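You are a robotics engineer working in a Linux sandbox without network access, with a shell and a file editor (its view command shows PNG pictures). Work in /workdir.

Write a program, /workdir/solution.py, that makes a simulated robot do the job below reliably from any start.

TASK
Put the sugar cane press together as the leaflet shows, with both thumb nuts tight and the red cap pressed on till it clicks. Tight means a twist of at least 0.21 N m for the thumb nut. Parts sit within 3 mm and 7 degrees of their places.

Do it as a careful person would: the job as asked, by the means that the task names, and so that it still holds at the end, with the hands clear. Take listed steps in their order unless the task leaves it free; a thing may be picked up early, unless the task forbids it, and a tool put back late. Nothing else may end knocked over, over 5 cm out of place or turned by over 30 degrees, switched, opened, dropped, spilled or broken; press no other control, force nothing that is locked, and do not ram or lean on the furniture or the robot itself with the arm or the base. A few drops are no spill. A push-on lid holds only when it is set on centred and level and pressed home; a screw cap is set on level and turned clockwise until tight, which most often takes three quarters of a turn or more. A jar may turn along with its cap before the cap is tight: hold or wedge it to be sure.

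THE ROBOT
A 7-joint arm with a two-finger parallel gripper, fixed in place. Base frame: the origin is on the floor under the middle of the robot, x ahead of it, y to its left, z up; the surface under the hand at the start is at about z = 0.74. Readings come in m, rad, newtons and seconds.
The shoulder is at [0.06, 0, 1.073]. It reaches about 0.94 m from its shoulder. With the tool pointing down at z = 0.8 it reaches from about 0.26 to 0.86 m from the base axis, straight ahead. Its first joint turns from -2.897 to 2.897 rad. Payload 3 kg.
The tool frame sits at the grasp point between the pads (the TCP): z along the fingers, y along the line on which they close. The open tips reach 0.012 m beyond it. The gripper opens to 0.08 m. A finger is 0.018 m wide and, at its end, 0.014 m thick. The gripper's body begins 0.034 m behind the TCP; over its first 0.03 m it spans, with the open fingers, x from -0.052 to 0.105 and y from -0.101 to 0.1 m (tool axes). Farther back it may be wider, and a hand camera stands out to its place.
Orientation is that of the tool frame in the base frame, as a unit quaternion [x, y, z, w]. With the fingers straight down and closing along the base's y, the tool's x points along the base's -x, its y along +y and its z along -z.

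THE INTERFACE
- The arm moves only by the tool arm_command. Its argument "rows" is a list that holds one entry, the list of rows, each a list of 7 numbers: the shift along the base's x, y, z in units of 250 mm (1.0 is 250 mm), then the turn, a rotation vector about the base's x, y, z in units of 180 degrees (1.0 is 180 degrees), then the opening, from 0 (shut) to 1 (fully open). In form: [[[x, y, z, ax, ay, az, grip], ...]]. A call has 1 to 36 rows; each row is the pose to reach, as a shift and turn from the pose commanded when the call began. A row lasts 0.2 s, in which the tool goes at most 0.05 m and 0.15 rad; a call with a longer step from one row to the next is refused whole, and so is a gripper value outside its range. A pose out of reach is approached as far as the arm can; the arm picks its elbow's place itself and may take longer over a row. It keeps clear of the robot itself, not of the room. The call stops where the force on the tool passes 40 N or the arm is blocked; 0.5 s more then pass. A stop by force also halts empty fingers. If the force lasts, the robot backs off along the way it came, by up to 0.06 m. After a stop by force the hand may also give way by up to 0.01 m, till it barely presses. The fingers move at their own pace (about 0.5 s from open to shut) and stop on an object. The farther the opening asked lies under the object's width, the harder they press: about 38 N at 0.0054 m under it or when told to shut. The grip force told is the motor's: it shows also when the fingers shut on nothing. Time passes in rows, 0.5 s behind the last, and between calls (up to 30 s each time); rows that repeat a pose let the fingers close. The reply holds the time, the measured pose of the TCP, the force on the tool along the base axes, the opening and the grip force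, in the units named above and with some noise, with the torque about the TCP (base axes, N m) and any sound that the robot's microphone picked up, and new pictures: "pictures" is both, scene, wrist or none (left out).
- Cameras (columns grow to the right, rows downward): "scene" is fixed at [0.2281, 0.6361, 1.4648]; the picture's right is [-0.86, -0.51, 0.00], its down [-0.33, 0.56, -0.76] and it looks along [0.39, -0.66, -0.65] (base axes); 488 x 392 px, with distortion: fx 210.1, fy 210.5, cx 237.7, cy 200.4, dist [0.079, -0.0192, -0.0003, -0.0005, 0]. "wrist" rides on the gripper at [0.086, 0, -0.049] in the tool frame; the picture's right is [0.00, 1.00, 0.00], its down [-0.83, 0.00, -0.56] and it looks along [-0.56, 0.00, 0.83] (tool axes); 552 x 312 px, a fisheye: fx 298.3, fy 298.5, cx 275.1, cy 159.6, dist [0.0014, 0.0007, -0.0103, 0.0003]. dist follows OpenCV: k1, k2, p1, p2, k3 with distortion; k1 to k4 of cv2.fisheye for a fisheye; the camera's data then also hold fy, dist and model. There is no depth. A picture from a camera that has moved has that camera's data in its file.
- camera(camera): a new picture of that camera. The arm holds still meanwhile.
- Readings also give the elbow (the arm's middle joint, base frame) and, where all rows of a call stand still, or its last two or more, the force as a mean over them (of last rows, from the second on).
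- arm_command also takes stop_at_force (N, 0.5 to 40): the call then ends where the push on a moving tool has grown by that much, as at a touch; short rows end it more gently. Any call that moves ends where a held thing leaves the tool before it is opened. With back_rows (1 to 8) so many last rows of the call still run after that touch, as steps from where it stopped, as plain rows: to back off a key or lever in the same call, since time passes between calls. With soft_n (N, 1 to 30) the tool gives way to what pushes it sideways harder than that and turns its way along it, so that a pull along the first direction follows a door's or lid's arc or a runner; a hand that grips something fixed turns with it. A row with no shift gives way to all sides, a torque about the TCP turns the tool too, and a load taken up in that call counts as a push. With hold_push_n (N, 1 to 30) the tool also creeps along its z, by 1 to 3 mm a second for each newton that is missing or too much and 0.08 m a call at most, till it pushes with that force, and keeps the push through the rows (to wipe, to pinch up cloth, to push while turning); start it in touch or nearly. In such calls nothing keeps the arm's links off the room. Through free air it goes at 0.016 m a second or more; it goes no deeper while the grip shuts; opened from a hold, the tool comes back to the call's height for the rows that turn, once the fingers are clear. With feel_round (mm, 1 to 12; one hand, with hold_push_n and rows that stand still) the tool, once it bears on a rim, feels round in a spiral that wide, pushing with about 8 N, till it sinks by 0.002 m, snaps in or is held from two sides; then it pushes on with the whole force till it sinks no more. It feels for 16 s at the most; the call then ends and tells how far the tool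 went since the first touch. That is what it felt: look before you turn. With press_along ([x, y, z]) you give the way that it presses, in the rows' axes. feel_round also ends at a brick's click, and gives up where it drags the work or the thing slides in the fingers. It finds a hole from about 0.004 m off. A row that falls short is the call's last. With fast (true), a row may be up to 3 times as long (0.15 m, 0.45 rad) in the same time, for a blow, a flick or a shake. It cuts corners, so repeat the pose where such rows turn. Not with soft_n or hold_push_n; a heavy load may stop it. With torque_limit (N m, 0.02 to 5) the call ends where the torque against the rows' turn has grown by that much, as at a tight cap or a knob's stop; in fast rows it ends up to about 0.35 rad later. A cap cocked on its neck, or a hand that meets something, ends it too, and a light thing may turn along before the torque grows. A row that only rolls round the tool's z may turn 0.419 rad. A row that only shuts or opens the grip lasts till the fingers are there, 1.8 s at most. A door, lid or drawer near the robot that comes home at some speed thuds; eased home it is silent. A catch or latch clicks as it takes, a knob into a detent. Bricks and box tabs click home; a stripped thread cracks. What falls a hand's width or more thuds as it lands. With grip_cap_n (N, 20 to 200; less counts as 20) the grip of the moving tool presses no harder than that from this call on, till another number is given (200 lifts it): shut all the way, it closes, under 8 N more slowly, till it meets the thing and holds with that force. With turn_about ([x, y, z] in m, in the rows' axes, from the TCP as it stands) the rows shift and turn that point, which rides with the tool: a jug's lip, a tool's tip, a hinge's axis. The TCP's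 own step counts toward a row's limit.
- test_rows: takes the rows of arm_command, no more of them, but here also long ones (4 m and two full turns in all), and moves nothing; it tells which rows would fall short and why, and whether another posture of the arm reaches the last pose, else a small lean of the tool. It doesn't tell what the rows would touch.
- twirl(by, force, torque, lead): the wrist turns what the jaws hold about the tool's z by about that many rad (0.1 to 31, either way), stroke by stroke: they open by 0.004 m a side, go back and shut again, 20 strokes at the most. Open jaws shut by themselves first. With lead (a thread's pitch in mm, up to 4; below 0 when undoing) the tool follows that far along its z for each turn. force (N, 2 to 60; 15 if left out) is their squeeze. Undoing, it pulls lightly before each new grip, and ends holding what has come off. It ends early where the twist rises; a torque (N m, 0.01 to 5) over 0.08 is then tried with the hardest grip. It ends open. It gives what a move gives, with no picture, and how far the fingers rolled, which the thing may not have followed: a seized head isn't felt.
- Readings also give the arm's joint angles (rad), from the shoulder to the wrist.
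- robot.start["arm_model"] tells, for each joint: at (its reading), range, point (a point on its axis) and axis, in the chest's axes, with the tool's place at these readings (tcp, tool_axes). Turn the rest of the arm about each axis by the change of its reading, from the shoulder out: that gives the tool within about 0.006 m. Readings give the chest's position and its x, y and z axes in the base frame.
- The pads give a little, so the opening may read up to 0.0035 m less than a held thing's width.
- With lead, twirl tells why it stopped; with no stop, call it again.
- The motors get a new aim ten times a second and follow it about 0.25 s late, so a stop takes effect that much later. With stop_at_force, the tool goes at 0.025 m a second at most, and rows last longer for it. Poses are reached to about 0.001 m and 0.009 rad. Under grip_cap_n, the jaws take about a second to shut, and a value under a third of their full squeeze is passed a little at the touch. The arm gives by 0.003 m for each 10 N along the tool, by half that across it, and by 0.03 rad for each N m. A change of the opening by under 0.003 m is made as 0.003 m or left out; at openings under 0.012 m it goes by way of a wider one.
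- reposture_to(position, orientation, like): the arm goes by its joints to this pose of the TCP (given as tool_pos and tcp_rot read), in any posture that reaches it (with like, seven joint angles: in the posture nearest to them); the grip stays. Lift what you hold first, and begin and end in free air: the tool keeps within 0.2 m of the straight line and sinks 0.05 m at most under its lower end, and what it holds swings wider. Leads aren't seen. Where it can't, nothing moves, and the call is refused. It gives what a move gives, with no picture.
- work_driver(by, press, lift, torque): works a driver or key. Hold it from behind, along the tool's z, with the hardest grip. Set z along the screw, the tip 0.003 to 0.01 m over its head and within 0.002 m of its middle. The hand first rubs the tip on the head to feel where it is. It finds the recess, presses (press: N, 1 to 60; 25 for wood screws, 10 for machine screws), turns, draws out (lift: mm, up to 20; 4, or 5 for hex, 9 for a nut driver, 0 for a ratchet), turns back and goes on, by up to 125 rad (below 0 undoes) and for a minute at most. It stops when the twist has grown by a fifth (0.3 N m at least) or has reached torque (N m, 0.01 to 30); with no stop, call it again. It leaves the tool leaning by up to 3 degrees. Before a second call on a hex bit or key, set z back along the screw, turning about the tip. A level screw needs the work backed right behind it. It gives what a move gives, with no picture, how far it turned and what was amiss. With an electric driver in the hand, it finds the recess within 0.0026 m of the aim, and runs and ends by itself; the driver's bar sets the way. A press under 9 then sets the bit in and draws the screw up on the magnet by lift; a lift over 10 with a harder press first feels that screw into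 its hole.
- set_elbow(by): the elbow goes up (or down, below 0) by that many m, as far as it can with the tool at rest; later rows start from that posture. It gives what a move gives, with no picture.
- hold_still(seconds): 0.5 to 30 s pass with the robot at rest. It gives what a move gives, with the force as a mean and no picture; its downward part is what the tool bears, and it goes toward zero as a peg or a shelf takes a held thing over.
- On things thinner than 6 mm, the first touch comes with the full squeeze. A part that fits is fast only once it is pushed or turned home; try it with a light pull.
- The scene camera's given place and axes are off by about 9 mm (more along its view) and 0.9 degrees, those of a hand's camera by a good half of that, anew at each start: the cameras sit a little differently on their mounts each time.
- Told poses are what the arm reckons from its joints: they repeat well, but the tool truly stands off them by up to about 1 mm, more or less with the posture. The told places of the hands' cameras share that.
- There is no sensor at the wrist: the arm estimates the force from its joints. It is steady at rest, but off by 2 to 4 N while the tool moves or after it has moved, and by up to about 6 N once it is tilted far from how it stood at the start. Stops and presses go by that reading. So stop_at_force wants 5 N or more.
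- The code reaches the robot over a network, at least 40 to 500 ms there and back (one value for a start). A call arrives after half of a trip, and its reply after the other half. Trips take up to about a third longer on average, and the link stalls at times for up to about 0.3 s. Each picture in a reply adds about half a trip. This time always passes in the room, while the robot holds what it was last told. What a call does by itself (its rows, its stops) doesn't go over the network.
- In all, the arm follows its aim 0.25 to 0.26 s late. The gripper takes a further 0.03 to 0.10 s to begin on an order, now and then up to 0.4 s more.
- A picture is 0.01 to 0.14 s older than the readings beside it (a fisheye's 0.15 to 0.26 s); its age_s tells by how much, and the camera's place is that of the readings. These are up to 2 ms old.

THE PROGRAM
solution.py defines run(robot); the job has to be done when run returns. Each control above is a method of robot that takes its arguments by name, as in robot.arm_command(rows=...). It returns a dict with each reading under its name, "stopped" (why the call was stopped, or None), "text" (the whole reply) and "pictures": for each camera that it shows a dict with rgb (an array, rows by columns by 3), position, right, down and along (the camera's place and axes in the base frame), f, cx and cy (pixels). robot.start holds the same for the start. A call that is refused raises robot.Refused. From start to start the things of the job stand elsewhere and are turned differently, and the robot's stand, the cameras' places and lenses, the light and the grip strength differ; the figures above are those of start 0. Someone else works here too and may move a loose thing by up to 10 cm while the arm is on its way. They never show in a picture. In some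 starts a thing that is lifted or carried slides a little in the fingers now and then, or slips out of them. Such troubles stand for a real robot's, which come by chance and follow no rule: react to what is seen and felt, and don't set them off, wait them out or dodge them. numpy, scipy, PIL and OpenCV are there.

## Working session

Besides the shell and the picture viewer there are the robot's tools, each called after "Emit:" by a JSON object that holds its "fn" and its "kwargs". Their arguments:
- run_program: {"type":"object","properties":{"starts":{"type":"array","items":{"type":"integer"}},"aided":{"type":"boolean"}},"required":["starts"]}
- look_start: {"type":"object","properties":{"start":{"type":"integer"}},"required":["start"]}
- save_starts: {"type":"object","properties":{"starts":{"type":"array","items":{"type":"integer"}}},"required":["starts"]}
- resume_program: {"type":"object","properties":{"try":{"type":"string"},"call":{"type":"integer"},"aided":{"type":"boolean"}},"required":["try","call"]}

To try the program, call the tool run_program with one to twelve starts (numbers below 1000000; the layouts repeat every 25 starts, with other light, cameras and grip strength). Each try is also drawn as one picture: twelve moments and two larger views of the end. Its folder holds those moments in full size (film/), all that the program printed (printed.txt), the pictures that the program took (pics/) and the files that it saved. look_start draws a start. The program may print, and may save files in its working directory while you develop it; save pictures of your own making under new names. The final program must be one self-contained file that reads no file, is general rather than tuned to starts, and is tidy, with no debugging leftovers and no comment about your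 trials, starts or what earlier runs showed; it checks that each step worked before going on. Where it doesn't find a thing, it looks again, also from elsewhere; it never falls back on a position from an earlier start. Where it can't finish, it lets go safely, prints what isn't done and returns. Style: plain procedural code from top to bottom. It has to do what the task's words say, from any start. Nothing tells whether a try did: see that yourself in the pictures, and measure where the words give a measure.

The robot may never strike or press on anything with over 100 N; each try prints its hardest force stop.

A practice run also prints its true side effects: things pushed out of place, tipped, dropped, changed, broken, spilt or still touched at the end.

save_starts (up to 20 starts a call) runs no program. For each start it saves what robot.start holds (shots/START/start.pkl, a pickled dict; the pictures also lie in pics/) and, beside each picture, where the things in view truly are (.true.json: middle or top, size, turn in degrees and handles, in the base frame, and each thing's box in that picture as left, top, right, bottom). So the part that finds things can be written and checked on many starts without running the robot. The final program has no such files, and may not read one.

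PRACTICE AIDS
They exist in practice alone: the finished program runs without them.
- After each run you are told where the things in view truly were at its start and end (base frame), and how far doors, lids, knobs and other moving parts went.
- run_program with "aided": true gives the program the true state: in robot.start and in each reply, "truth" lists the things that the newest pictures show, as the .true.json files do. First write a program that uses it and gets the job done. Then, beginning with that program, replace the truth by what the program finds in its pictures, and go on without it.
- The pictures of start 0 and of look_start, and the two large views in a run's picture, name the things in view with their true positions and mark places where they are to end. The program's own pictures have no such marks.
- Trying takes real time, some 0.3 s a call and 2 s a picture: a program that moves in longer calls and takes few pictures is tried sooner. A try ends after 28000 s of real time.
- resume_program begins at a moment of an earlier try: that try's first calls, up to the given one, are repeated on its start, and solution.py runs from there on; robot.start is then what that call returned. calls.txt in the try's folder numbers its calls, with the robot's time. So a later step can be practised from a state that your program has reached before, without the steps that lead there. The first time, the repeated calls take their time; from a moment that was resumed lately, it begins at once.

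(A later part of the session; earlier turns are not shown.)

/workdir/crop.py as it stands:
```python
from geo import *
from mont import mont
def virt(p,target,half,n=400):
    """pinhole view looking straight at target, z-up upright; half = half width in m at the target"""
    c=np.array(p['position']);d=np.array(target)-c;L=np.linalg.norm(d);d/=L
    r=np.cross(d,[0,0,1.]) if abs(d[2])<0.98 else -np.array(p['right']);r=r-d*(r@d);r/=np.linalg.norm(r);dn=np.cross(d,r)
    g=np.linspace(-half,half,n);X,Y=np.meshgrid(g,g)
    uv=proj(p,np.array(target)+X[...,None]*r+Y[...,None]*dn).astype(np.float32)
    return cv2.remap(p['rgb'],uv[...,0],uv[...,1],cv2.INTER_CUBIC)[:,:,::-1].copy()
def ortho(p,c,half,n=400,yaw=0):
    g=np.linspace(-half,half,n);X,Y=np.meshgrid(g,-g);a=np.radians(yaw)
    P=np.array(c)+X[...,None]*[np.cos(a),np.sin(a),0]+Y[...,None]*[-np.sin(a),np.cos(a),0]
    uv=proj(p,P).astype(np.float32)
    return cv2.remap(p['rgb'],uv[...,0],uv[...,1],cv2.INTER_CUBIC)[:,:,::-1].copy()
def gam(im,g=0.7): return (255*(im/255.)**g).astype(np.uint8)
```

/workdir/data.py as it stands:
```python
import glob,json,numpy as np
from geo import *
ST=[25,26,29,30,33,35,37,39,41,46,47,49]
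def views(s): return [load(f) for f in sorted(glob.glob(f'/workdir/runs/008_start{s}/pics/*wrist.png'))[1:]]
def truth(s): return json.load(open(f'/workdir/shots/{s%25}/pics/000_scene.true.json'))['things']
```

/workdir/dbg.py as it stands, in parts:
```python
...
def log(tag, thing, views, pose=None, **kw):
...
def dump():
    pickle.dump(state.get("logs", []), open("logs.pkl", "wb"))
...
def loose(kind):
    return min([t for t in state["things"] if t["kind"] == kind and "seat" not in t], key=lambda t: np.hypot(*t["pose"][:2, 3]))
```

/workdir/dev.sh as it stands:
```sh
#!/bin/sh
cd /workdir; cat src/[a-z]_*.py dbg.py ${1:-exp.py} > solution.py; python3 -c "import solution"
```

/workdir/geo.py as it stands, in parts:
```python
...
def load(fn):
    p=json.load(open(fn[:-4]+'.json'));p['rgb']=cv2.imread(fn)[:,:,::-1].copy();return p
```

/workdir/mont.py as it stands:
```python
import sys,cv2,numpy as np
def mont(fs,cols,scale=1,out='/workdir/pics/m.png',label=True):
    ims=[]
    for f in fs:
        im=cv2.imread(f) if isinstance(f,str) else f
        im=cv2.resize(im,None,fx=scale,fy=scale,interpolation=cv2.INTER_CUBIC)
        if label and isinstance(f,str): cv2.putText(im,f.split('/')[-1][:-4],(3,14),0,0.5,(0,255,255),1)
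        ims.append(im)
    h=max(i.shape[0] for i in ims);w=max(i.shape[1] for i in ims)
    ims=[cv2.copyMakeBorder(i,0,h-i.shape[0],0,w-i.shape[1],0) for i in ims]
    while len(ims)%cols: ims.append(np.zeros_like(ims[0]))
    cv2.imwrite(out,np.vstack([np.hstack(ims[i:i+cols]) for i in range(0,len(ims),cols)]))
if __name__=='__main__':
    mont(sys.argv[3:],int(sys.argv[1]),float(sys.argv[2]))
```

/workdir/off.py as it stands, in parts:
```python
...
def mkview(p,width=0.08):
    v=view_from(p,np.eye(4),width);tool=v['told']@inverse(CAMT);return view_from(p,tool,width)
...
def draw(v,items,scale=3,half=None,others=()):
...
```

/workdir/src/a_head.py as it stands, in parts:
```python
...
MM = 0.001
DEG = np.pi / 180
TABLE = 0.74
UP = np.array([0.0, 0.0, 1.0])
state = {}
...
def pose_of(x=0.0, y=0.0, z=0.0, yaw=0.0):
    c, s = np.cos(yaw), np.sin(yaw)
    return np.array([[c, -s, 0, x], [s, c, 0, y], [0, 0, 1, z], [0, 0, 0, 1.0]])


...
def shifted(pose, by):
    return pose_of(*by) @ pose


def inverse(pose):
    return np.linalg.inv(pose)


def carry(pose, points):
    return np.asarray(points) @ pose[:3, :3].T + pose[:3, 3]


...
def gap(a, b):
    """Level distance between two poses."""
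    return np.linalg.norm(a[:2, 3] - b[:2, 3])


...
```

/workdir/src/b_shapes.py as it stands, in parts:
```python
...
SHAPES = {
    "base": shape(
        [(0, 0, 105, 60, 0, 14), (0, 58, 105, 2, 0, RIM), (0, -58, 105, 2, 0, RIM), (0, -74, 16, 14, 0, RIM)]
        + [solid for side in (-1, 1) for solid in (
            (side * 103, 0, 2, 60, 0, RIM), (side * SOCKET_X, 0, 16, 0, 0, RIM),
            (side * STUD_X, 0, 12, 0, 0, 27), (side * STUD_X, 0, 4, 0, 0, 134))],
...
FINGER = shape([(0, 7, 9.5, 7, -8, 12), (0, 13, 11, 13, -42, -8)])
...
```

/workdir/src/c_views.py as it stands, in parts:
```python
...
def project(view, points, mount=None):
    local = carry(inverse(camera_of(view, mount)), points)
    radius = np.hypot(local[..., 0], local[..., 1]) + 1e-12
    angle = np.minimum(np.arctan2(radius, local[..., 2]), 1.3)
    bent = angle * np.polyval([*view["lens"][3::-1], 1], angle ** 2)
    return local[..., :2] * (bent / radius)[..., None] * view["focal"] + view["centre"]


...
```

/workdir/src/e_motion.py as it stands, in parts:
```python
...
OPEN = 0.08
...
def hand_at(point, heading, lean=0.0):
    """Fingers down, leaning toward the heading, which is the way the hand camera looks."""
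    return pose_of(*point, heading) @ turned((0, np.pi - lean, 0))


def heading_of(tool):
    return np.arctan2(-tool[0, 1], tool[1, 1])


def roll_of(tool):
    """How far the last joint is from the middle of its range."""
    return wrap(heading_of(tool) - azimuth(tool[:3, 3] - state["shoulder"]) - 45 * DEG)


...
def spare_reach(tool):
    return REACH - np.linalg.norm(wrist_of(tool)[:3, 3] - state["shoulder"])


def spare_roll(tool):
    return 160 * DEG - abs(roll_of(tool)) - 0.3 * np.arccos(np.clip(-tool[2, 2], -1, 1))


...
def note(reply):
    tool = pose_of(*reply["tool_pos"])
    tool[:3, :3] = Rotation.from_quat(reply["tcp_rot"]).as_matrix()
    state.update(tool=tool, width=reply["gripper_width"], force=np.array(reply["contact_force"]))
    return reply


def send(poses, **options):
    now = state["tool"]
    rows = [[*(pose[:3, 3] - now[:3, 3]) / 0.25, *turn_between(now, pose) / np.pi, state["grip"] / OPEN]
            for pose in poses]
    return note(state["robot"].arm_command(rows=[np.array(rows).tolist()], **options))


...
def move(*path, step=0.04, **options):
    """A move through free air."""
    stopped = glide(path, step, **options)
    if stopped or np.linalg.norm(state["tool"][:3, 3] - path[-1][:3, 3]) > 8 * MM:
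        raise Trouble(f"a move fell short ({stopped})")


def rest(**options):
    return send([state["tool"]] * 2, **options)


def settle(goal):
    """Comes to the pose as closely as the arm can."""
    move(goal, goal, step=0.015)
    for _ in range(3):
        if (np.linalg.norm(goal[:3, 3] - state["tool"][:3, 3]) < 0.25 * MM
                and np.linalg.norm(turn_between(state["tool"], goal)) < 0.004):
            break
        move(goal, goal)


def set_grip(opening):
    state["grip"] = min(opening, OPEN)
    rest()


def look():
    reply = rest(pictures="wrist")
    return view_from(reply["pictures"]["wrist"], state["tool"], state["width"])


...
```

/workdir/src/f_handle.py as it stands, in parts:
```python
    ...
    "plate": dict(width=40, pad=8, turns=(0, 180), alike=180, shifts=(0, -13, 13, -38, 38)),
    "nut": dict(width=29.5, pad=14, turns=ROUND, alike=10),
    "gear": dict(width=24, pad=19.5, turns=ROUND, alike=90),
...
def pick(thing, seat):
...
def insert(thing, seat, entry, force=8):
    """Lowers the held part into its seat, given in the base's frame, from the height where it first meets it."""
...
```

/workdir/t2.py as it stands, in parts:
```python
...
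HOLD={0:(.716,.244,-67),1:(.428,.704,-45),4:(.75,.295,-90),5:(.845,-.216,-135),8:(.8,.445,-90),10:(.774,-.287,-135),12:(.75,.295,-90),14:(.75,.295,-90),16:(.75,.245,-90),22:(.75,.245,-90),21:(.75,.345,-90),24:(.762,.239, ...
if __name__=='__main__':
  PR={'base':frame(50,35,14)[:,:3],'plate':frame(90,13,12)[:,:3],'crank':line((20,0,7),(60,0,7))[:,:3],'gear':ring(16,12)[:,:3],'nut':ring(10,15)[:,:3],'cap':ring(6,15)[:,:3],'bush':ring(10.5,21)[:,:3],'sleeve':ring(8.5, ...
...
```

```bash
cd /workdir; cut -c1-520 runs/010_start3/printed.txt | sed 's/.text.*would fall short.:/ ../' | cut -c1-230
```

```text
arr [ 0.3 -0.6 -0.5] [ 2.   0.3 -2.9] [-1.1 -0.5  0.2] | rest [-0.2  0.  -0.3] [-1.7 -2.3 -2.9] [-1.  -0.4  0. ] | rest [-0.2 -0.1 -0.3] [-1.7 -2.3 -2.9] [-1.  -0.5  0. ] | 
(1, 0, 0) [ 1.   0.  -0.3] [-0.3  2.  -0. ] [-1.1 -0.7 -0.5] | rest [ 0.9  0.  -0.2] [0. 0. 0.] [-1.1 -0.7 -0.5] | 
(1, 0, 0) [1.1 0.1 0.1] [-0.3  2.  -0. ] [-1.3 -0.8 -0.3] | rest [1.1 0.1 0.2] [0. 0. 0.] [-1.3 -0.8 -0.2] | 
(0, 0.5, 0) [0. 0. 0.] [0. 0. 0.] [-1.3 -0.8 -0.2] | rest [0. 0. 0.] [0. 0. 0.] [-1.3 -0.8 -0.3] | 
(0, 0.5, 0) [ 0.2  1.1 -0.2] [0. 0. 0.] [-1.  -1.2 -0.4] | rest [ 0.3  0.9 -0.2] [0. 0. 0.] [-1.  -1.3 -0.4] | 
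(0, -1, 0) [ 0.  -1.1  0.1] [0. 0. 0.] [-0.7 -0.9 -0.2] | rest [-0.1 -0.9  0.1] [0. 0. 0.] [-0.6 -0.8 -0.2] | 
(0, 0, -5) [ 0.1  0.1 -4.2] [0. 0. 0.] [ 0.  -0.8  1. ] | rest [ 0.   0.1 -4.2] [0. 0. 0.] [-0.1 -0.8  1.1] | 
(0, 0, -5) [-0.2  0.  -5.4] [-0.3  2.  -0. ] [-0.4 -1.6  1. ] | rest [-0.1  0.  -5.3] [0. 0. 0.] [-0.4 -1.6  0.9] | 
(-0.3, 0, 0) [0.  0.1 0. ] [0. 0. 0.] [-0.4 -1.5  1. ] | rest [0.  0.1 0. ] [0. 0. 0.] [-0.4 -1.5  1. ] | 
(-0.3, 0, 0) [0. 0. 0.] [0. 0. 0.] [-0.4 -1.6  1. ] | rest [0. 0. 0.] [0. 0. 0.] [-0.4 -1.6  1. ] | 
(0, 0, 10) [-0.9  0.   9.5] [ 0. -0. -2.] [ 0.6 -1.4 -0.9] | rest [-0.8  0.   9.6] [0. 0. 0.] [ 0.6 -1.3 -0.8] | 
arr [ 1.2 -0.5  0.2] [ 0.6 -2.8  7.2] [-0.2 -0.5 -0.6] | rest [ 0.  -0.5  0. ] [-1.1 -1.7  3.8] [ 0.1 -0.4 -0.2] | rest [ 0.  -0.6  0. ] [-1.1 -1.7  3.8] [ 0.2 -0.4 -0.2] | 
(1, 0, 0) [ 1.2  0.  -0.3] [-0.  -0.  -1.1] [ 0.  -0.1 -0.3] | rest [ 1.2  0.  -0.1] [0. 0. 0.] [-0.1 -0.2 -0.3] | 
(1, 0, 0) [0.9 0.  0.2] [-0.  -0.  -1.1] [-0.2 -0.5 -0.6] | rest [1.  0.  0.4] [0. 0. 0.] [-0.2 -0.4 -0.5] | 
(0, 0.5, 0) [ 0.   0.  -0.1] [0. 0. 0.] [-0.2 -0.4 -0.5] | rest [0.  0.1 0. ] [0. 0. 0.] [-0.2 -0.4 -0.5] | 
(0, 0.5, 0) [-0.3  1.  -0.5] [0. 0. 0.] [-0.3 -0.6 -0.2] | rest [-0.3  1.  -0.5] [0. 0. 0.] [-0.2 -0.6 -0.2] | 
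(0, -1, 0) [ 0.  -1.2  0.3] [0. 0. 0.] [-0.2 -0.2 -0.2] | rest [ 0.  -1.1  0.2] [0. 0. 0.] [-0.2 -0.1 -0.1] | 
(0, 0, -5) [ 0.4  0.  -4.8] [ 0.6 -2.8 -1.1] [0.  0.  0.8] | rest [ 0.3  0.1 -4.8] [0. 0. 0.] [0.  0.  0.8] | 
(0, 0, -5) [ 0.3  0.  -5. ] [ 0.6 -2.8 -1.1] [-0.2 -0.7  0.7] | rest [ 0.2  0.1 -5.2] [0. 0. 0.] [-0.2 -0.7  0.8] | 
(-0.3, 0, 0) [0. 0. 0.] [0. 0. 0.] [-0.2 -0.7  0.7] | rest [0. 0. 0.] [0. 0. 0.] [-0.2 -0.8  0.8] | 
(-0.3, 0, 0) [0. 0. 0.] [-0.  -0.  -1.1] [-0.2 -0.7  0.8] | rest [0. 0. 0.] [0. 0. 0.] [-0.2 -0.7  0.8] | 
(0, 0, 10) [-0.3  0.2  9.7] [0. 0. 0.] [-0.4  0.3 -2.5] | rest [-0.1  0.3 10. ] [0. 0. 0.] [-0.3  0.3 -2.3] | 
{'stopped': None,  .. 'row 18 (row 18: joint 2, 7 at its end (1 is at the shoulder); short by 0.001 m and 0.07 rad; another posture of the arm reaches the last pose)', 'truth': [{'name': 'cane press base', 'centre': [0.636, 0.15, 
{'stopped': None,  .. 'row 18 (row 18: joint 2, 7 at its end (1 is at the shoulder); short by 0.001 m and 0.087 rad; another posture of the arm reaches the last pose)', 'truth': [{'name': 'cane press base', 'centre': [0.636, 0.15,
{'stopped': None,  .. 'row 15, 16, 17, 18 (row 15: joint 7 at its end (1 is at the shoulder); short by 0.0 m and 0.07 rad; another posture of the arm reaches the last pose)', 'truth': [{'name': 'cane press base', 'centre': [0.636,
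{'stopped': None,  .. 'row 15, 16, 17, 18 (row 15: joint 7 at its end (1 is at the shoulder); short by 0.0 m and 0.07 rad; another posture of the arm reaches the last pose)', 'truth': [{'name': 'cane press base', 'centre': [0.636,
```

```bash
cd /workdir; cat > lv.py <<'E'
# usage: lv.py rundir cols scale half n1 n2 ...   (half=0: whole picture)
from off import *
def logs(run): return pickle.load(open(f'runs/{run}/logs.pkl','rb'))
def vw(w):
    w=dict(w);w['rgb']=w['rgb'].astype(np.float32);w['fingers']=[(FINGER,w['tool']@pose_of(yaw=t)@pose_of(y=w['width']/2)) for t in(0,np.pi)];return w
if __name__=='__main__':
    L=logs(sys.argv[1]);ims=[];half=int(sys.argv[4])
    for n in sys.argv[5:]:
        raw=n.endswith('r');n=n.rstrip('r');k=-1
        if '.' in n: n,k=n.split('.');k=int(k)
        l=[x for x in L if x['n']==int(n)][0];state['mount']=l['mount'];v=vw(l['views'][k]);sc=float(sys.argv[3])
        items=[(SHAPES[l['kind']],l['pose'])] if l['kind'] in SHAPES else []
        im=draw(v,items,sc,half)
        if raw:
            im=draw(v,[],sc)
            if half:
                u=project(v,carry(l['pose'],SHAPES[l['kind']]['edges'][:,:3]));im=cv2.getRectSubPix(im,(2*half,2*half),tuple(map(float,(u.min(0)+u.max(0))/2*sc)))
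        cv2.putText(im,f"{l['n']} {l['tag']}",(3,14),0,.5,(255,255,255));ims.append(im)
    mont(ims,int(sys.argv[2]),1)
E
python3 lv.py 009_start3 4 3 190 2 4 16 18 23 25 30 32 46 48r 5 40
```

```text
(no output)
```

View /workdir/pics/m.png

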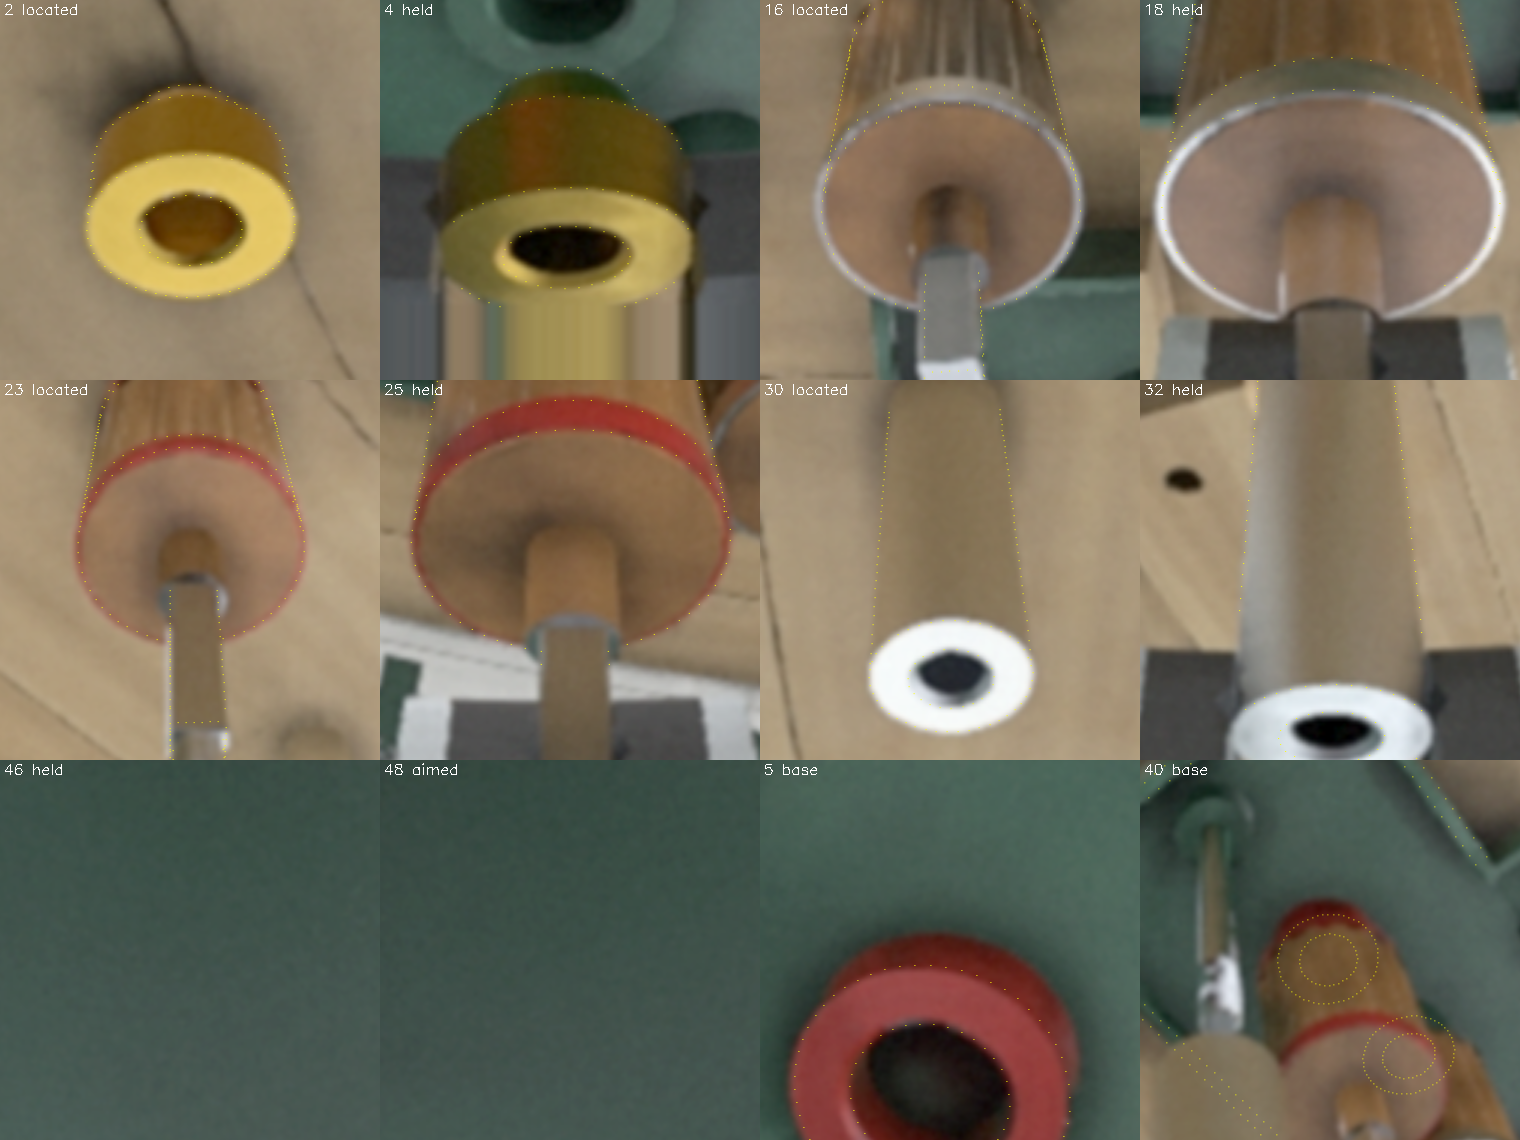

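```bash
cd /workdir; python3 - <<'E'
p='src/e_motion.py';t=open(p).read()
a=t.index('def settle');b=t.index('def set_grip')
t=t[:a]+'''def settle(goal):
    """Comes down to the pose as closely as the arm can; its joints stick in very small moves."""
    move(goal, goal, step=0.015)
    for _ in range(2):
        if np.linalg.norm(goal[:2, 3] - state["tool"][:2, 3]) < 0.55 * MM:
            break
        aim = shifted(goal, 0.3 * (state["tool"][:3, 3] - goal[:3, 3]))
        move(shifted(aim, UP * 2 * MM), aim, aim)


'''+t[b:]
t=t.replace('''    return 160 * DEG - abs(roll_of(tool)) - 0.3 * np.arccos(np.clip(-tool[2, 2], -1, 1))''','''    """A bent arm adds to the last joint's range by swinging its elbow."""
    lean = np.arccos(np.clip(-tool[2, 2], -1, 1))
    return 160 * DEG + 4 * max(spare_reach(tool), 0) - 0.5 * lean - abs(roll_of(tool))''')
open(p,'w').write(t)
E
cat > emb.py <<'E'
# emb.py rundir [n] -> prints python that restores the state at log n
import sys,pickle
L=pickle.load(open(f'runs/{sys.argv[1]}/logs.pkl','rb'));l=L[-1] if len(sys.argv)<3 else [x for x in L if x['n']==int(sys.argv[2])][0]
print(f'''def restore(robot):
    state.clear(); state.update(robot=robot, grip=OPEN, held=None, clutter=np.zeros((0, 3)), truth=[], surveyed=True, shoulder=np.array([0.06, 0, 1.073]))
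    note(robot.start); state["grip"] = state["width"]
    state["mount"] = np.array({l["mount"].tolist()})
    state["things"] = [dict(kind=k, pose=np.array(p)) for k, p in {[(k,p.round(6).tolist()) for k,p in l["things"]]}]
    state["base"] = b = [t for t in state["things"] if t["kind"] == "base"][0]
    for t in state["things"]:
        if t is not b and t["pose"][2, 3] > TABLE + .01 and gap(t["pose"], b["pose"]) < .1: t["seat"] = inverse(b["pose"]) @ t["pose"]
''')
E
python3 emb.py 009_start3 > exp3.py; cat >> exp3.py <<'E'
def say(tag, r):
    q = inverse(state["base"]["pose"]) @ state["tool"]
    print(tag, np.round(q[:3,3]*1000,1), "roll %.0f"%(roll_of(state["tool"])/DEG), "F", np.round(state["force"],1), "T", np.round(r["torque"],3), "w %.1f"%(state["width"]*1000), (r["stopped"] or "")[:150], {k:v for k,v in r.items() if k not in BASEKEYS})
BASEKEYS = ('stopped','text','t','tool_pos','tcp_rot','contact_force','torque','gripper_width','grasp_force','joint angles','elbow','chest position','chest axes','pictures','truth',"joints allow a turn about the tool's z of")
def run(robot):
    restore(robot)
    try:
        thing = loose("nut")
        place = pick(thing, state["base"]["pose"] @ pose_of(-80 * MM, 0, 114 * MM))
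        seat = inverse(state["base"]["pose"]) @ place
        insert(thing, seat, 134 * MM)
        say("start", rest())
        for k in range(8):
            T = state["tool"]
            r = send([T @ pose_of(yaw=0.2 * i) for i in range(1, 6)], hold_push_n=4, torque_limit=0.25); say("turn", r)
            if r["stopped"] or roll_of(state["tool"]) < -100 * DEG: break
        log("turned", thing, [look()], pose=state["tool"] @ thing["in hand"])
        r = note(robot.twirl(by=6.0, force=30, torque=0.26, lead=2)); say("twirl", r)
        r = note(robot.twirl(by=20.0, force=30, torque=0.26, lead=2)); say("twirl", r)
        state["grip"] = state["width"]
        log("turned", thing, [look()], pose=state["tool"] @ thing["in hand"])
        move(shifted(state["tool"], UP * 0.06), step=0.02); look()
    finally:
        dump()
E
./dev.sh exp3.py
```

```text
(no output)
```

Emit:
{"fn": "resume_program", "kwargs": {"try": "009_start3", "call": 239, "aided": true}}

```text
start 3: the program crashed; ended at 416 s after 12 calls; force stops 0; side effects: none; picture: runs/011_start3/film.png
truly, at the start (base frame, m): cane press base middle [0.636, 0.15, 0.807], turned -90.0 degrees; brass bush middle [0.518, 0.221, 0.75], turned -133.0 degrees; short roller middle [0.769, 0.233, 0.798], turned -174.0 degrees; spacer sleeve middle [0.596, 0.482, 0.776], turned -78.0 degrees; gear wheel middle [0.697, -0.27, 0.752], turned 156.0 degrees; brass bush middle [0.661, 0.397, 0.75], turned -7.0 degrees; drive roller middle [0.543, 0.36, 0.811], turned -136.0 degrees; spacer sleeve middle [0.472, 0.391, 0.776], turned 172.0 degrees; gear wheel middle [0.441, 0.185, 0.752], turned -77.0 degrees; top plate middle [0.518, -0.055, 0.746], turned -16.0 degrees; crank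 middle [0.783, -0.072, 0.771], turned -58.0 degrees; thumb nut middle [0.661, -0.08, 0.747], turned -24.0 degrees; thumb nut middle [0.552, -0.185, 0.747], turned -147.0 degrees; spindle cap middle [0.739, -0.174, 0.748], turned 178.0 degrees
truly, at the end (base frame, m): cane press base middle [0.636, 0.15, 0.807], turned -90.0 degrees; short roller middle [0.65, 0.175, 0.82], turned 89.0 degrees; spacer sleeve middle [0.65, 0.07, 0.806], turned -113.0 degrees; gear wheel middle [0.697, -0.27, 0.752], turned 156.0 degrees; drive roller middle [0.65, 0.127, 0.833], turned -165.0 degrees; spacer sleeve middle [0.65, 0.23, 0.806], turned 152.0 degrees; gear wheel middle [0.441, 0.185, 0.752], turned -77.0 degrees; top plate middle [0.65, 0.151, 0.848], turned 90.0 degrees; crank middle [0.783, -0.072, 0.771], turned -58.0 degrees; thumb nut middle [0.661, -0.08, 0.747], turned -24.0 degrees; thumb nut middle [0.609, -0.075, 0.747], turned 34.0 degrees; spindle cap middle [0.739, -0.174, 0.748], turned 178.0 degrees; cane press leaflet middle [0.93, 0.237, 0.873], turned -92.0 degrees; roller holder middle [0.75, 0.395, 0.753], turned -90.0 degrees
1 located nut  {'room': 0.014, 'agree': 0.5460000038146973}
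2 gripped nut w 28.9 F [0.4 0.5 0. ] {}
Traceback (most recent call last):
  File "solution.py", line 962, in run
    insert(thing, seat, 134 * MM)
    ~~~~~~^^^^^^^^^^^^^^^^^^^^^^^
  File "solution.py", line 839, in insert
    travel(tool_at(entry + 0.02))
    ~~~~~~^^^^^^^^^^^^^^^^^^^^^^^
  File "solution.py", line 722, in travel
    move(*up[1:], *across[:-1], *down[::-1])
    ~~~~^^^^^^^^^^^^^^^^^^^^^^^^^^^^^^^^^^^^
  File "solution.py", line 656, in move
    raise Trouble(f"a move fell short ({stopped})")
<run_path>.Trouble: a move fell short (stopped in row 14: the held thing left the tool; the commanded pose is now the measured one)
```

```bash
cd /workdir; cat runs/011_start3/calls.txt | tail -14; ls runs/011_start3/film runs/011_start3/pics; python3 lv.py 011_start3 2 1.4 0 1 2
```

```text
238 393.8 s arm_command
239 395.0 s arm_command
240 399.0 s arm_command
241 400.2 s arm_command
242 401.7 s arm_command
243 402.9 s arm_command
244 404.5 s arm_command
245 405.8 s arm_command
246 407.1 s arm_command
247 408.5 s arm_command
248 409.7 s arm_command
249 410.9 s arm_command
250 412.4 s arm_command
251 416.2 s arm_command
runs/011_start3/film:
00_0s.png
01_25s.png
02_47s.png
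03_77s.png
04_101s.png
05_126s.png
06_154s.png
07_192s.png
08_239s.png
09_297s.png
10_350s.png
11_416s.png

runs/011_start3/pics:
279_wrist.json
279_wrist.png
281_wrist.json
281_wrist.png
283_wrist.json
283_wrist.png
289_wrist.json
289_wrist.png
```

View /workdir/pics/m.png

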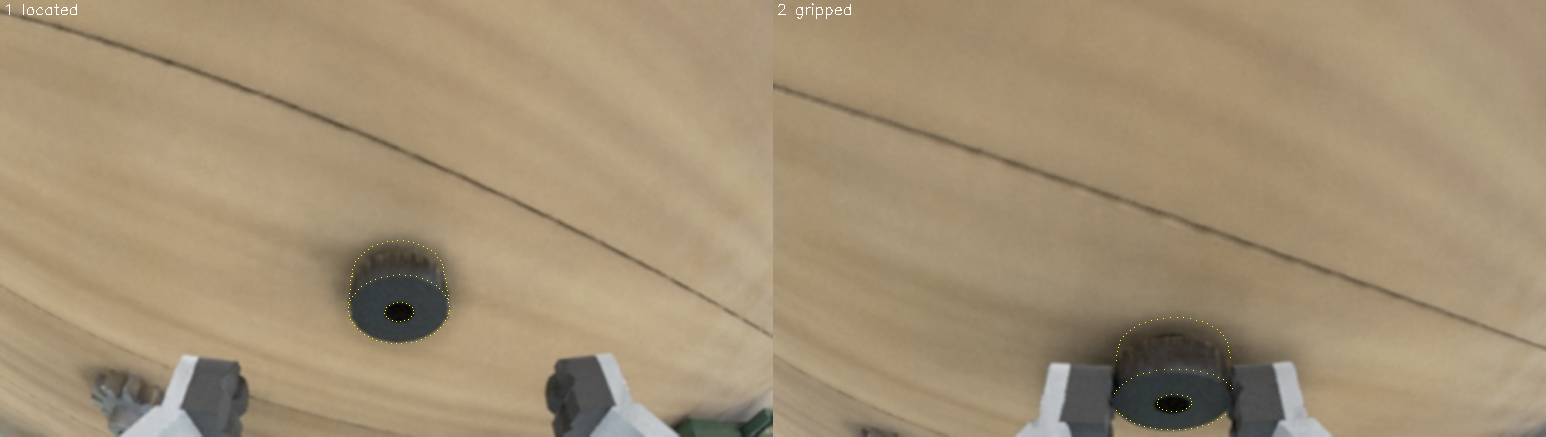

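```bash
cd /workdir; sed -i 's/"nut": dict(width=29.5, pad=14/"nut": dict(width=29.5, pad=9/' src/f_handle.py; sed -i 's/pose_of(-80 \* MM, 0, 114 \* MM)/pose_of(-80 * MM, 0, 120 * MM)/' exp3.py; ./dev.sh exp3.py
```

```text
(no output)
```

Emit:
{"fn": "resume_program", "kwargs": {"try": "009_start3", "call": 239, "aided": true}}

```text
start 3: the program ran to its end; ended at 530 s after 28 calls; force stops 0; side effects: none; picture: runs/012_start3/film.png
truly, at the start (base frame, m): cane press base middle [0.636, 0.15, 0.807], turned -90.0 degrees; brass bush middle [0.518, 0.221, 0.75], turned -133.0 degrees; short roller middle [0.769, 0.233, 0.798], turned -174.0 degrees; spacer sleeve middle [0.596, 0.482, 0.776], turned -78.0 degrees; gear wheel middle [0.697, -0.27, 0.752], turned 156.0 degrees; brass bush middle [0.661, 0.397, 0.75], turned -7.0 degrees; drive roller middle [0.543, 0.36, 0.811], turned -136.0 degrees; spacer sleeve middle [0.472, 0.391, 0.776], turned 172.0 degrees; gear wheel middle [0.441, 0.185, 0.752], turned -77.0 degrees; top plate middle [0.518, -0.055, 0.746], turned -16.0 degrees; crank middle [0.783, -0.072, 0.771], turned -58.0 degrees; thumb nut middle [0.661, -0.08, 0.747], turned -24.0 degrees; thumb nut middle [0.552, -0.185, 0.747], turned -147.0 degrees; spindle cap middle [0.739, -0.174, 0.748], turned 178.0 degrees
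truly, at the end (base frame, m): cane press base middle [0.636, 0.15, 0.807], turned -90.0 degrees; short roller middle [0.65, 0.175, 0.82], turned 89.0 degrees; spacer sleeve middle [0.65, 0.07, 0.806], turned -113.0 degrees; drive roller middle [0.65, 0.127, 0.833], turned -165.0 degrees; spacer sleeve middle [0.65, 0.23, 0.806], turned 152.0 degrees; gear wheel middle [0.441, 0.185, 0.752], turned -77.0 degrees; top plate middle [0.65, 0.151, 0.848], turned 90.0 degrees; crank middle [0.783, -0.072, 0.771], turned -58.0 degrees; thumb nut middle [0.661, -0.08, 0.747], turned -24.0 degrees; thumb nut middle [0.65, 0.23, 0.864], turned -97.0 degrees; spindle cap middle [0.739, -0.174, 0.748], turned 178.0 degrees; roller holder middle [0.75, 0.395, 0.753], turned -90.0 degrees; cane press leaflet middle [0.93, 0.237, 0.873], turned -92.0 degrees
1 located nut  {'room': 0.015, 'agree': 0.5410000085830688}
2 gripped nut w 28.9 F [ 0.5  0.4 -0.6] {}
3 held nut d [-1.3 -0.7  0.9] rot [0.  0.4 0. ] {'agree': 0.5139999985694885}
4 base base d [-0.09 -1.3 ] -0.05 {'agree': 0.7059999704360962}
5 aimed nut inbase [-8.050e+01 -1.000e-01  1.375e+02] F [ 0.6 -0.9 -1.1] {}
6 down nut inbase [-81.5   0.4 120.7] F [1.4 3.7 1.1] {'stopped': "stopped in row 3: the force on the tool changed by as much as was asked; the commanded pose now lies on the row's line, as far along as the tool got"}
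start [-80.4  -0.5 136.3] roll 4 F [1.6 3.8 1. ] T [0.03 0.14 0.02] w 28.5  {'mean force': [1.62, 3.83, 0.9]}
turn [-80.5  -0.9 136.2] roll -53 F [-0.3  3.6  4.3] T [-0.11 -0.01 -0.15] w 28.5  {}
turn [-80.7  -0.9 136.2] roll -64 F [-0.2  1.2  1.1] T [-0.18 -0.07  0.14] w 28.5 stopped in row 3: the torque grew by the amount asked; the commanded pose is now the measured one {'stopped in row 3': 'the torque grew by the amount asked; the commanded pose is now the measured one'}
7 turned nut  {}
twirl [-80.4  -1.3 135.4] roll -49 F [ 1.  -0.7  0.3] T [0.11 0.05 0.08] w 44.5  {'mean force': [0.92, -0.71, 0.26], 'fingers rolled': 6.004, 'strokes': 4}
twirl [-80.9  -0.6 132.2] roll -179 F [ 0.7 -0.5 -0.2] T [-0.03  0.16  0.05] w 44.5  {'mean force': [0.36, -0.24, -0.09], 'fingers rolled': 17.977, 'strokes': 7}
8 turned nut  {}
```

```bash
cd /workdir; tail -12 runs/012_start3/calls.txt; python3 emb.py 012_start3 > exp4.py; sed -n '/^def say/,/^BASEKEYS/p' exp3.py >> exp4.py; cat >> exp4.py <<'E'
def run(robot):
    restore(robot)
    print(robot.start["text"][:400])
    try:
        T = state["tool"].copy(); T[2,3] = TABLE + 0.1365
        settle(T)
        for k in range(4):
            r = note(robot.twirl(by=8.0, force=30, torque=0.26, lead=1.25)); say("twirl", r); print(r["text"][:330])
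        state["grip"] = state["width"]
        log("turned", state["base"], [look()])
        move(shifted(state["tool"], UP * 0.06), step=0.02); look()
    finally:
        dump()
E
./dev.sh exp4.py
```

```text
256 425.3 s arm_command
257 426.5 s arm_command
258 427.7 s arm_command
259 429.1 s arm_command
260 430.9 s arm_command
261 432.1 s arm_command
262 433.3 s arm_command
263 461.3 s twirl
264 525.4 s twirl
265 526.6 s arm_command
266 528.1 s arm_command
267 529.3 s arm_command
```

Emit:
{"fn": "resume_program", "kwargs": {"try": "012_start3", "call": 264, "aided": true}}

```text
start 3: the program ran to its end; ended at 625 s after 8 calls; force stops 0; side effects: none; picture: runs/013_start3/film.png
truly, at the start (base frame, m): cane press base middle [0.636, 0.15, 0.807], turned -90.0 degrees; brass bush middle [0.518, 0.221, 0.75], turned -133.0 degrees; short roller middle [0.769, 0.233, 0.798], turned -174.0 degrees; spacer sleeve middle [0.596, 0.482, 0.776], turned -78.0 degrees; gear wheel middle [0.697, -0.27, 0.752], turned 156.0 degrees; brass bush middle [0.661, 0.397, 0.75], turned -7.0 degrees; drive roller middle [0.543, 0.36, 0.811], turned -136.0 degrees; spacer sleeve middle [0.472, 0.391, 0.776], turned 172.0 degrees; gear wheel middle [0.441, 0.185, 0.752], turned -77.0 degrees; top plate middle [0.518, -0.055, 0.746], turned -16.0 degrees; crank middle [0.783, -0.072, 0.771], turned -58.0 degrees; thumb nut middle [0.661, -0.08, 0.747], turned -24.0 degrees; thumb nut middle [0.552, -0.185, 0.747], turned -147.0 degrees; spindle cap middle [0.739, -0.174, 0.748], turned 178.0 degrees
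truly, at the end (base frame, m): cane press base middle [0.636, 0.15, 0.807], turned -90.0 degrees; short roller middle [0.65, 0.175, 0.82], turned 89.0 degrees; spacer sleeve middle [0.65, 0.07, 0.806], turned -112.0 degrees; drive roller middle [0.65, 0.127, 0.833], turned -165.0 degrees; spacer sleeve middle [0.65, 0.23, 0.806], turned 152.0 degrees; gear wheel middle [0.441, 0.185, 0.752], turned -77.0 degrees; top plate middle [0.649, 0.151, 0.848], turned 90.0 degrees; crank middle [0.783, -0.072, 0.771], turned -58.0 degrees; thumb nut middle [0.661, -0.08, 0.747], turned -24.0 degrees; thumb nut middle [0.65, 0.23, 0.861], turned -122.0 degrees; roller holder middle [0.75, 0.395, 0.753], turned -90.0 degrees; cane press leaflet middle [0.93, 0.237, 0.873], turned -92.0 degrees
1, 0.8723]
tcp_rot: [0.832, 0.554, 0.0, -0.011]
contact_force: [0.7, -0.5, -0.2]
mean force: [0.36, -0.24, -0.09]
torque: [-0.03, 0.16, 0.05]
gripper_width: 0.0445
grasp_force: 0.1
joint angles: [0.827, 0.576, -0.496, 1.878, 0.405, 0.792, 2.075]
elbow: [0.247, 0.145, 1.2992]
chest position: [0.0, -0.0001, 1.073]
chest axes: [[1.0, 0.0, 0.0], [0.0, 1.0, 0.0], [0.0, 
twirl [-80.6   0.  134.6] roll -98 F [-1.1  0.4 -0.1] T [-0.18 -0.22  0.14] w 44.5  {'mean force': [-1.21, 0.38, -0.11], 'fingers rolled': 7.994, 'strokes': 4}
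t: 563.9
tool_pos: [0.6501, 0.2299, 0.8746]
tcp_rot: [0.27, 0.963, 0.014, -0.007]
contact_force: [-1.1, 0.4, -0.1]
mean force: [-1.21, 0.38, -0.11]
torque: [-0.18, -0.22, 0.14]
gripper_width: 0.0445
grasp_force: 0.0
joint angles: [0.532, 0.511, -0.176, 1.897, 0.173, 0.742, 0.798]
elbow: [0.2619, 0.102, 1.309]
chest position: [0.
twirl [-80.4  -1.1 133.7] roll -20 F [-0.1 -0.4 -0.3] T [-0.07  0.07  0.05] w 44.5 the twist at the wrist rose to the torque asked for {'mean force': [-0.22, -0.46, -0.3], 'fingers rolled': 4.608, 'strokes': 4}
t: 597.6
tool_pos: [0.649, 0.2297, 0.8737]
tcp_rot: [-0.393, 0.919, 0.012, -0.001]
contact_force: [-0.1, -0.4, -0.3]
mean force: [-0.22, -0.46, -0.3]
torque: [-0.07, 0.07, 0.05]
gripper_width: 0.0445
grasp_force: 0.1
joint angles: [0.264, 0.51, 0.11, 1.897, -0.044, 0.742, -0.415]
elbow: [0.2752, 0.068, 1.3091]
chest position: [0
twirl [-80.5  -1.2 133.6] roll -22 F [ 0.7 -1.1  0.7] T [-0.03  0.12 -0.02] w 44.5 the twist at the wrist rose to the torque asked for {'mean force': [0.62, -1.1, 0.64], 'fingers rolled': 0.017, 'strokes': 2}
t: 609.4
tool_pos: [0.6489, 0.2298, 0.8736]
tcp_rot: [-0.375, 0.927, 0.008, 0.001]
contact_force: [0.7, -1.1, 0.7]
mean force: [0.62, -1.1, 0.64]
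torque: [-0.03, 0.12, -0.02]
gripper_width: 0.0445
grasp_force: 0.0
joint angles: [0.274, 0.508, 0.101, 1.901, -0.049, 0.737, -0.372]
elbow: [0.2751, 0.0691, 1.3091]
chest position: [0
twirl [-80.6  -1.1 133.5] roll -25 F [ 0.2 -0.4  0.2] T [-0.03 -0.07 -0.07] w 44.5 the twist at the wrist rose to the torque asked for {'mean force': [0.22, -0.43, 0.23], 'fingers rolled': 0.017, 'strokes': 2}
t: 621.1
tool_pos: [0.649, 0.2299, 0.8735]
tcp_rot: [-0.353, 0.936, 0.005, 0.002]
contact_force: [0.2, -0.4, 0.2]
mean force: [0.22, -0.43, 0.23]
torque: [-0.03, -0.07, -0.07]
gripper_width: 0.0445
grasp_force: 0.1
joint angles: [0.284, 0.506, 0.091, 1.902, -0.049, 0.731, -0.321]
elbow: [0.274, 0.07, 1.31]
chest position: [0.0, 
1 turned base  {}
```

```bash
cd /workdir; tail -9 runs/013_start3/calls.txt; python3 emb.py 012_start3 > exp4.py; sed -n '/^def say/,/^BASEKEYS/p' exp3.py >> exp4.py; cat >> exp4.py <<'E'
def run(robot):
    restore(robot)
    try:
        T = hand_at((state["base"]["pose"] @ pose_of(-.08))[:3,3] + UP * 0.1345, heading_of(state["tool"]))
        settle(T); set_grip(0); rest(); h0 = heading_of(state["tool"]); look()
        for step, n in ((-0.02, 14), (0.02, 40)):
            for k in range(n):
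                r = note(robot.arm_command(rows=[[[0,0,0,0,0,-step/np.pi,0]]*3]))
                print("%.3f:%.2f" % (h0 - heading_of(state["tool"]), r["torque"][2]), r.get("sound", ""), r["stopped"] or "", end=" ")
                extra = {k:v for k,v in r.items() if k not in BASEKEYS and k != "mean force"}
                if extra: print(extra)
            print(); look()
        set_grip(0.045)
        move(shifted(state["tool"], UP * 0.06), step=0.02); look()
    finally:
        dump()
E
./dev.sh exp4.py
```

```text
264 525.4 s twirl
265 526.6 s arm_command
266 563.9 s twirl
267 597.6 s twirl
268 609.4 s twirl
269 621.1 s twirl
270 622.3 s arm_command
271 623.9 s arm_command
272 625.1 s arm_command
```

Emit:
{"fn": "resume_program", "kwargs": {"try": "013_start3", "call": 267, "aided": true}}

```text
start 3: the program ran to its end; ended at 688 s after 64 calls; force stops 0; side effects: none; picture: runs/014_start3/film.png
truly, at the start (base frame, m): cane press base middle [0.636, 0.15, 0.807], turned -90.0 degrees; brass bush middle [0.518, 0.221, 0.75], turned -133.0 degrees; short roller middle [0.769, 0.233, 0.798], turned -174.0 degrees; spacer sleeve middle [0.596, 0.482, 0.776], turned -78.0 degrees; gear wheel middle [0.697, -0.27, 0.752], turned 156.0 degrees; brass bush middle [0.661, 0.397, 0.75], turned -7.0 degrees; drive roller middle [0.543, 0.36, 0.811], turned -136.0 degrees; spacer sleeve middle [0.472, 0.391, 0.776], turned 172.0 degrees; gear wheel middle [0.441, 0.185, 0.752], turned -77.0 degrees; top plate middle [0.518, -0.055, 0.746], turned -16.0 degrees; crank middle [0.783, -0.072, 0.771], turned -58.0 degrees; thumb nut middle [0.661, -0.08, 0.747], turned -24.0 degrees; thumb nut middle [0.552, -0.185, 0.747], turned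 -147.0 degrees; spindle cap middle [0.739, -0.174, 0.748], turned 178.0 degrees
truly, at the end (base frame, m): cane press base middle [0.636, 0.15, 0.807], turned -90.0 degrees; short roller middle [0.65, 0.175, 0.82], turned 89.0 degrees; spacer sleeve middle [0.65, 0.07, 0.806], turned -113.0 degrees; drive roller middle [0.65, 0.127, 0.833], turned -165.0 degrees; spacer sleeve middle [0.65, 0.23, 0.806], turned 152.0 degrees; gear wheel middle [0.441, 0.185, 0.752], turned -77.0 degrees; top plate middle [0.649, 0.151, 0.848], turned 90.0 degrees; crank middle [0.783, -0.072, 0.771], turned -58.0 degrees; thumb nut middle [0.661, -0.08, 0.747], turned -24.0 degrees; thumb nut middle [0.65, 0.23, 0.861], turned -128.0 degrees; spindle cap middle [0.739, -0.174, 0.748], turned 178.0 degrees; roller holder middle [0.75, 0.395, 0.753], turned -90.0 degrees; cane press leaflet middle [0.93, 0.237, 0.873], turned -92.0 degrees
-0.011:-0.20   -0.033:-0.17   -0.057:-0.03   -0.073:-0.01   -0.097:-0.04   -0.115:-0.13   -0.137:-0.05   -0.158:-0.04   -0.175:-0.02   -0.200:-0.02   -0.218:-0.11   -0.235:-0.10   -0.256:-0.09   -0.277:0.02   
-0.265:0.16   -0.249:0.21   -0.226:0.09   -0.209:0.16   -0.187:0.17   -0.166:0.16   -0.149:0.22   -0.128:0.25   -0.110:0.24   -0.088:0.13   -0.068:0.24   -0.048:0.16   -0.029:0.37   -0.009:0.14   0.009:0.30   0.030:0.11   0.048:0.24   0.065:0.20   0.089:0.15   0.108:0.44   0.125:0.20   0.148:0.26   0.165:0.65   0.184:0.47   0.207:0.34   0.228:0.42   0.247:0.41   0.270:0.26   0.286:0.45   0.307:0.24   0.327:0.33   0.348:0.10   0.369:0.14   0.393:0.23   0.413:0.18   0.432:0.40   0.452:0.06   0.474:0.02   0.495:0.26   0.519:-0.02
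```

```bash
cd /workdir; ls runs/014_start3/pics | grep png; python3 - <<'E'
import glob,cv2
from mont import mont
from crop import gam
F=sorted(glob.glob('/workdir/runs/014_start3/pics/*wrist.png'))[-4:]
mont([cv2.resize(gam(cv2.imread(f))[182:312,176:376],None,fx=3.5,fy=3.5,interpolation=cv2.INTER_CUBIC) for f in F],2,1)
E
```

```text
320_wrist.png
335_wrist.png
378_wrist.png
381_wrist.png
```

View /workdir/pics/m.png

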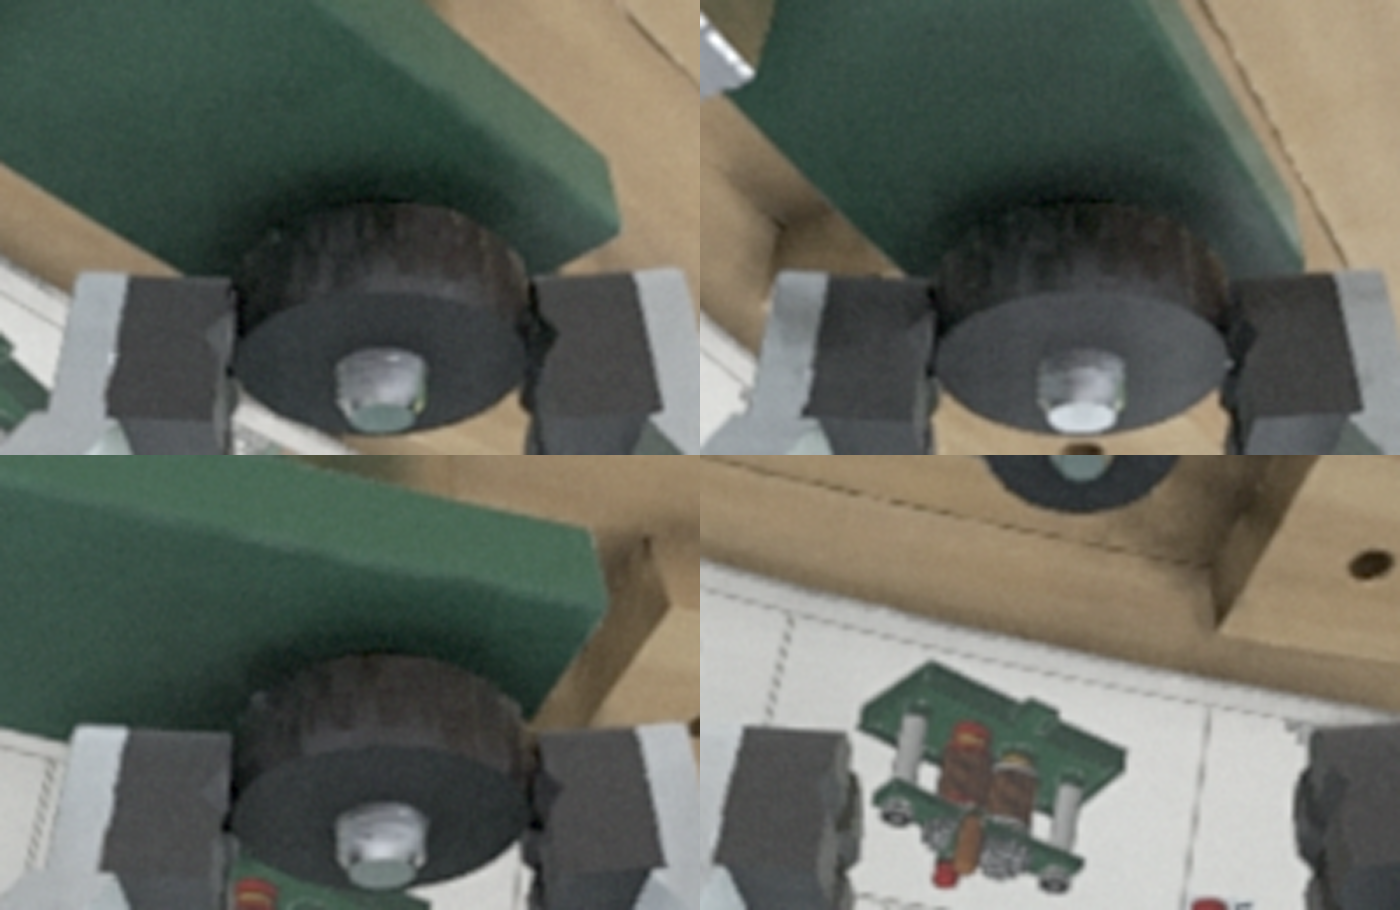

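```bash
cd /workdir; python3 - <<'E'
from lv import *
L=logs('009_start3');l=L[0];state['mount']=l['mount'];ims=[]
V=[vw(w) for w in l['views']]
for w in l['views']: w['width']=0.08
A=np.mean([v['rgb'] for v in V],0);v=vw(l['views'][0]);S=9
def crop(A,v,width,side):
    im=cv2.resize(gam(A.astype(np.uint8))[:,:,::-1],None,fx=S,fy=S,interpolation=cv2.INTER_CUBIC)
    for x in(-9,0,9):
        for z in(-6,0,6,12):
            q=project(v,carry(v['tool'],np.array([x*MM,side*width/2,z*MM])));q=tuple(np.round((q+.5)*S-.5).astype(int));cv2.circle(im,q,2,{-9:(255,0,0),0:(0,255,255),9:(0,0,255)}[x],-1)
            if x==9: cv2.putText(im,str(z),(q[0]+4,q[1]),0,.4,(0,0,255))
    c=project(v,carry(v['tool'],np.array([0,side*width/2,0.004])))*S
    return cv2.getRectSubPix(im,(420,620),(float(c[0]),312*S-310))
ims=[crop(A,v,.08,-1),crop(A,v,.08,1)]
l=logs('014_start3')
import geo
p=geo.load('runs/014_start3/pics/381_wrist.png');v=mkview(p,.045)
ims+=[crop(p['rgb'],v,.045,-1),crop(p['rgb'],v,.045,1)]
mont(ims,4,1)
E
```

```text
(no output)
```

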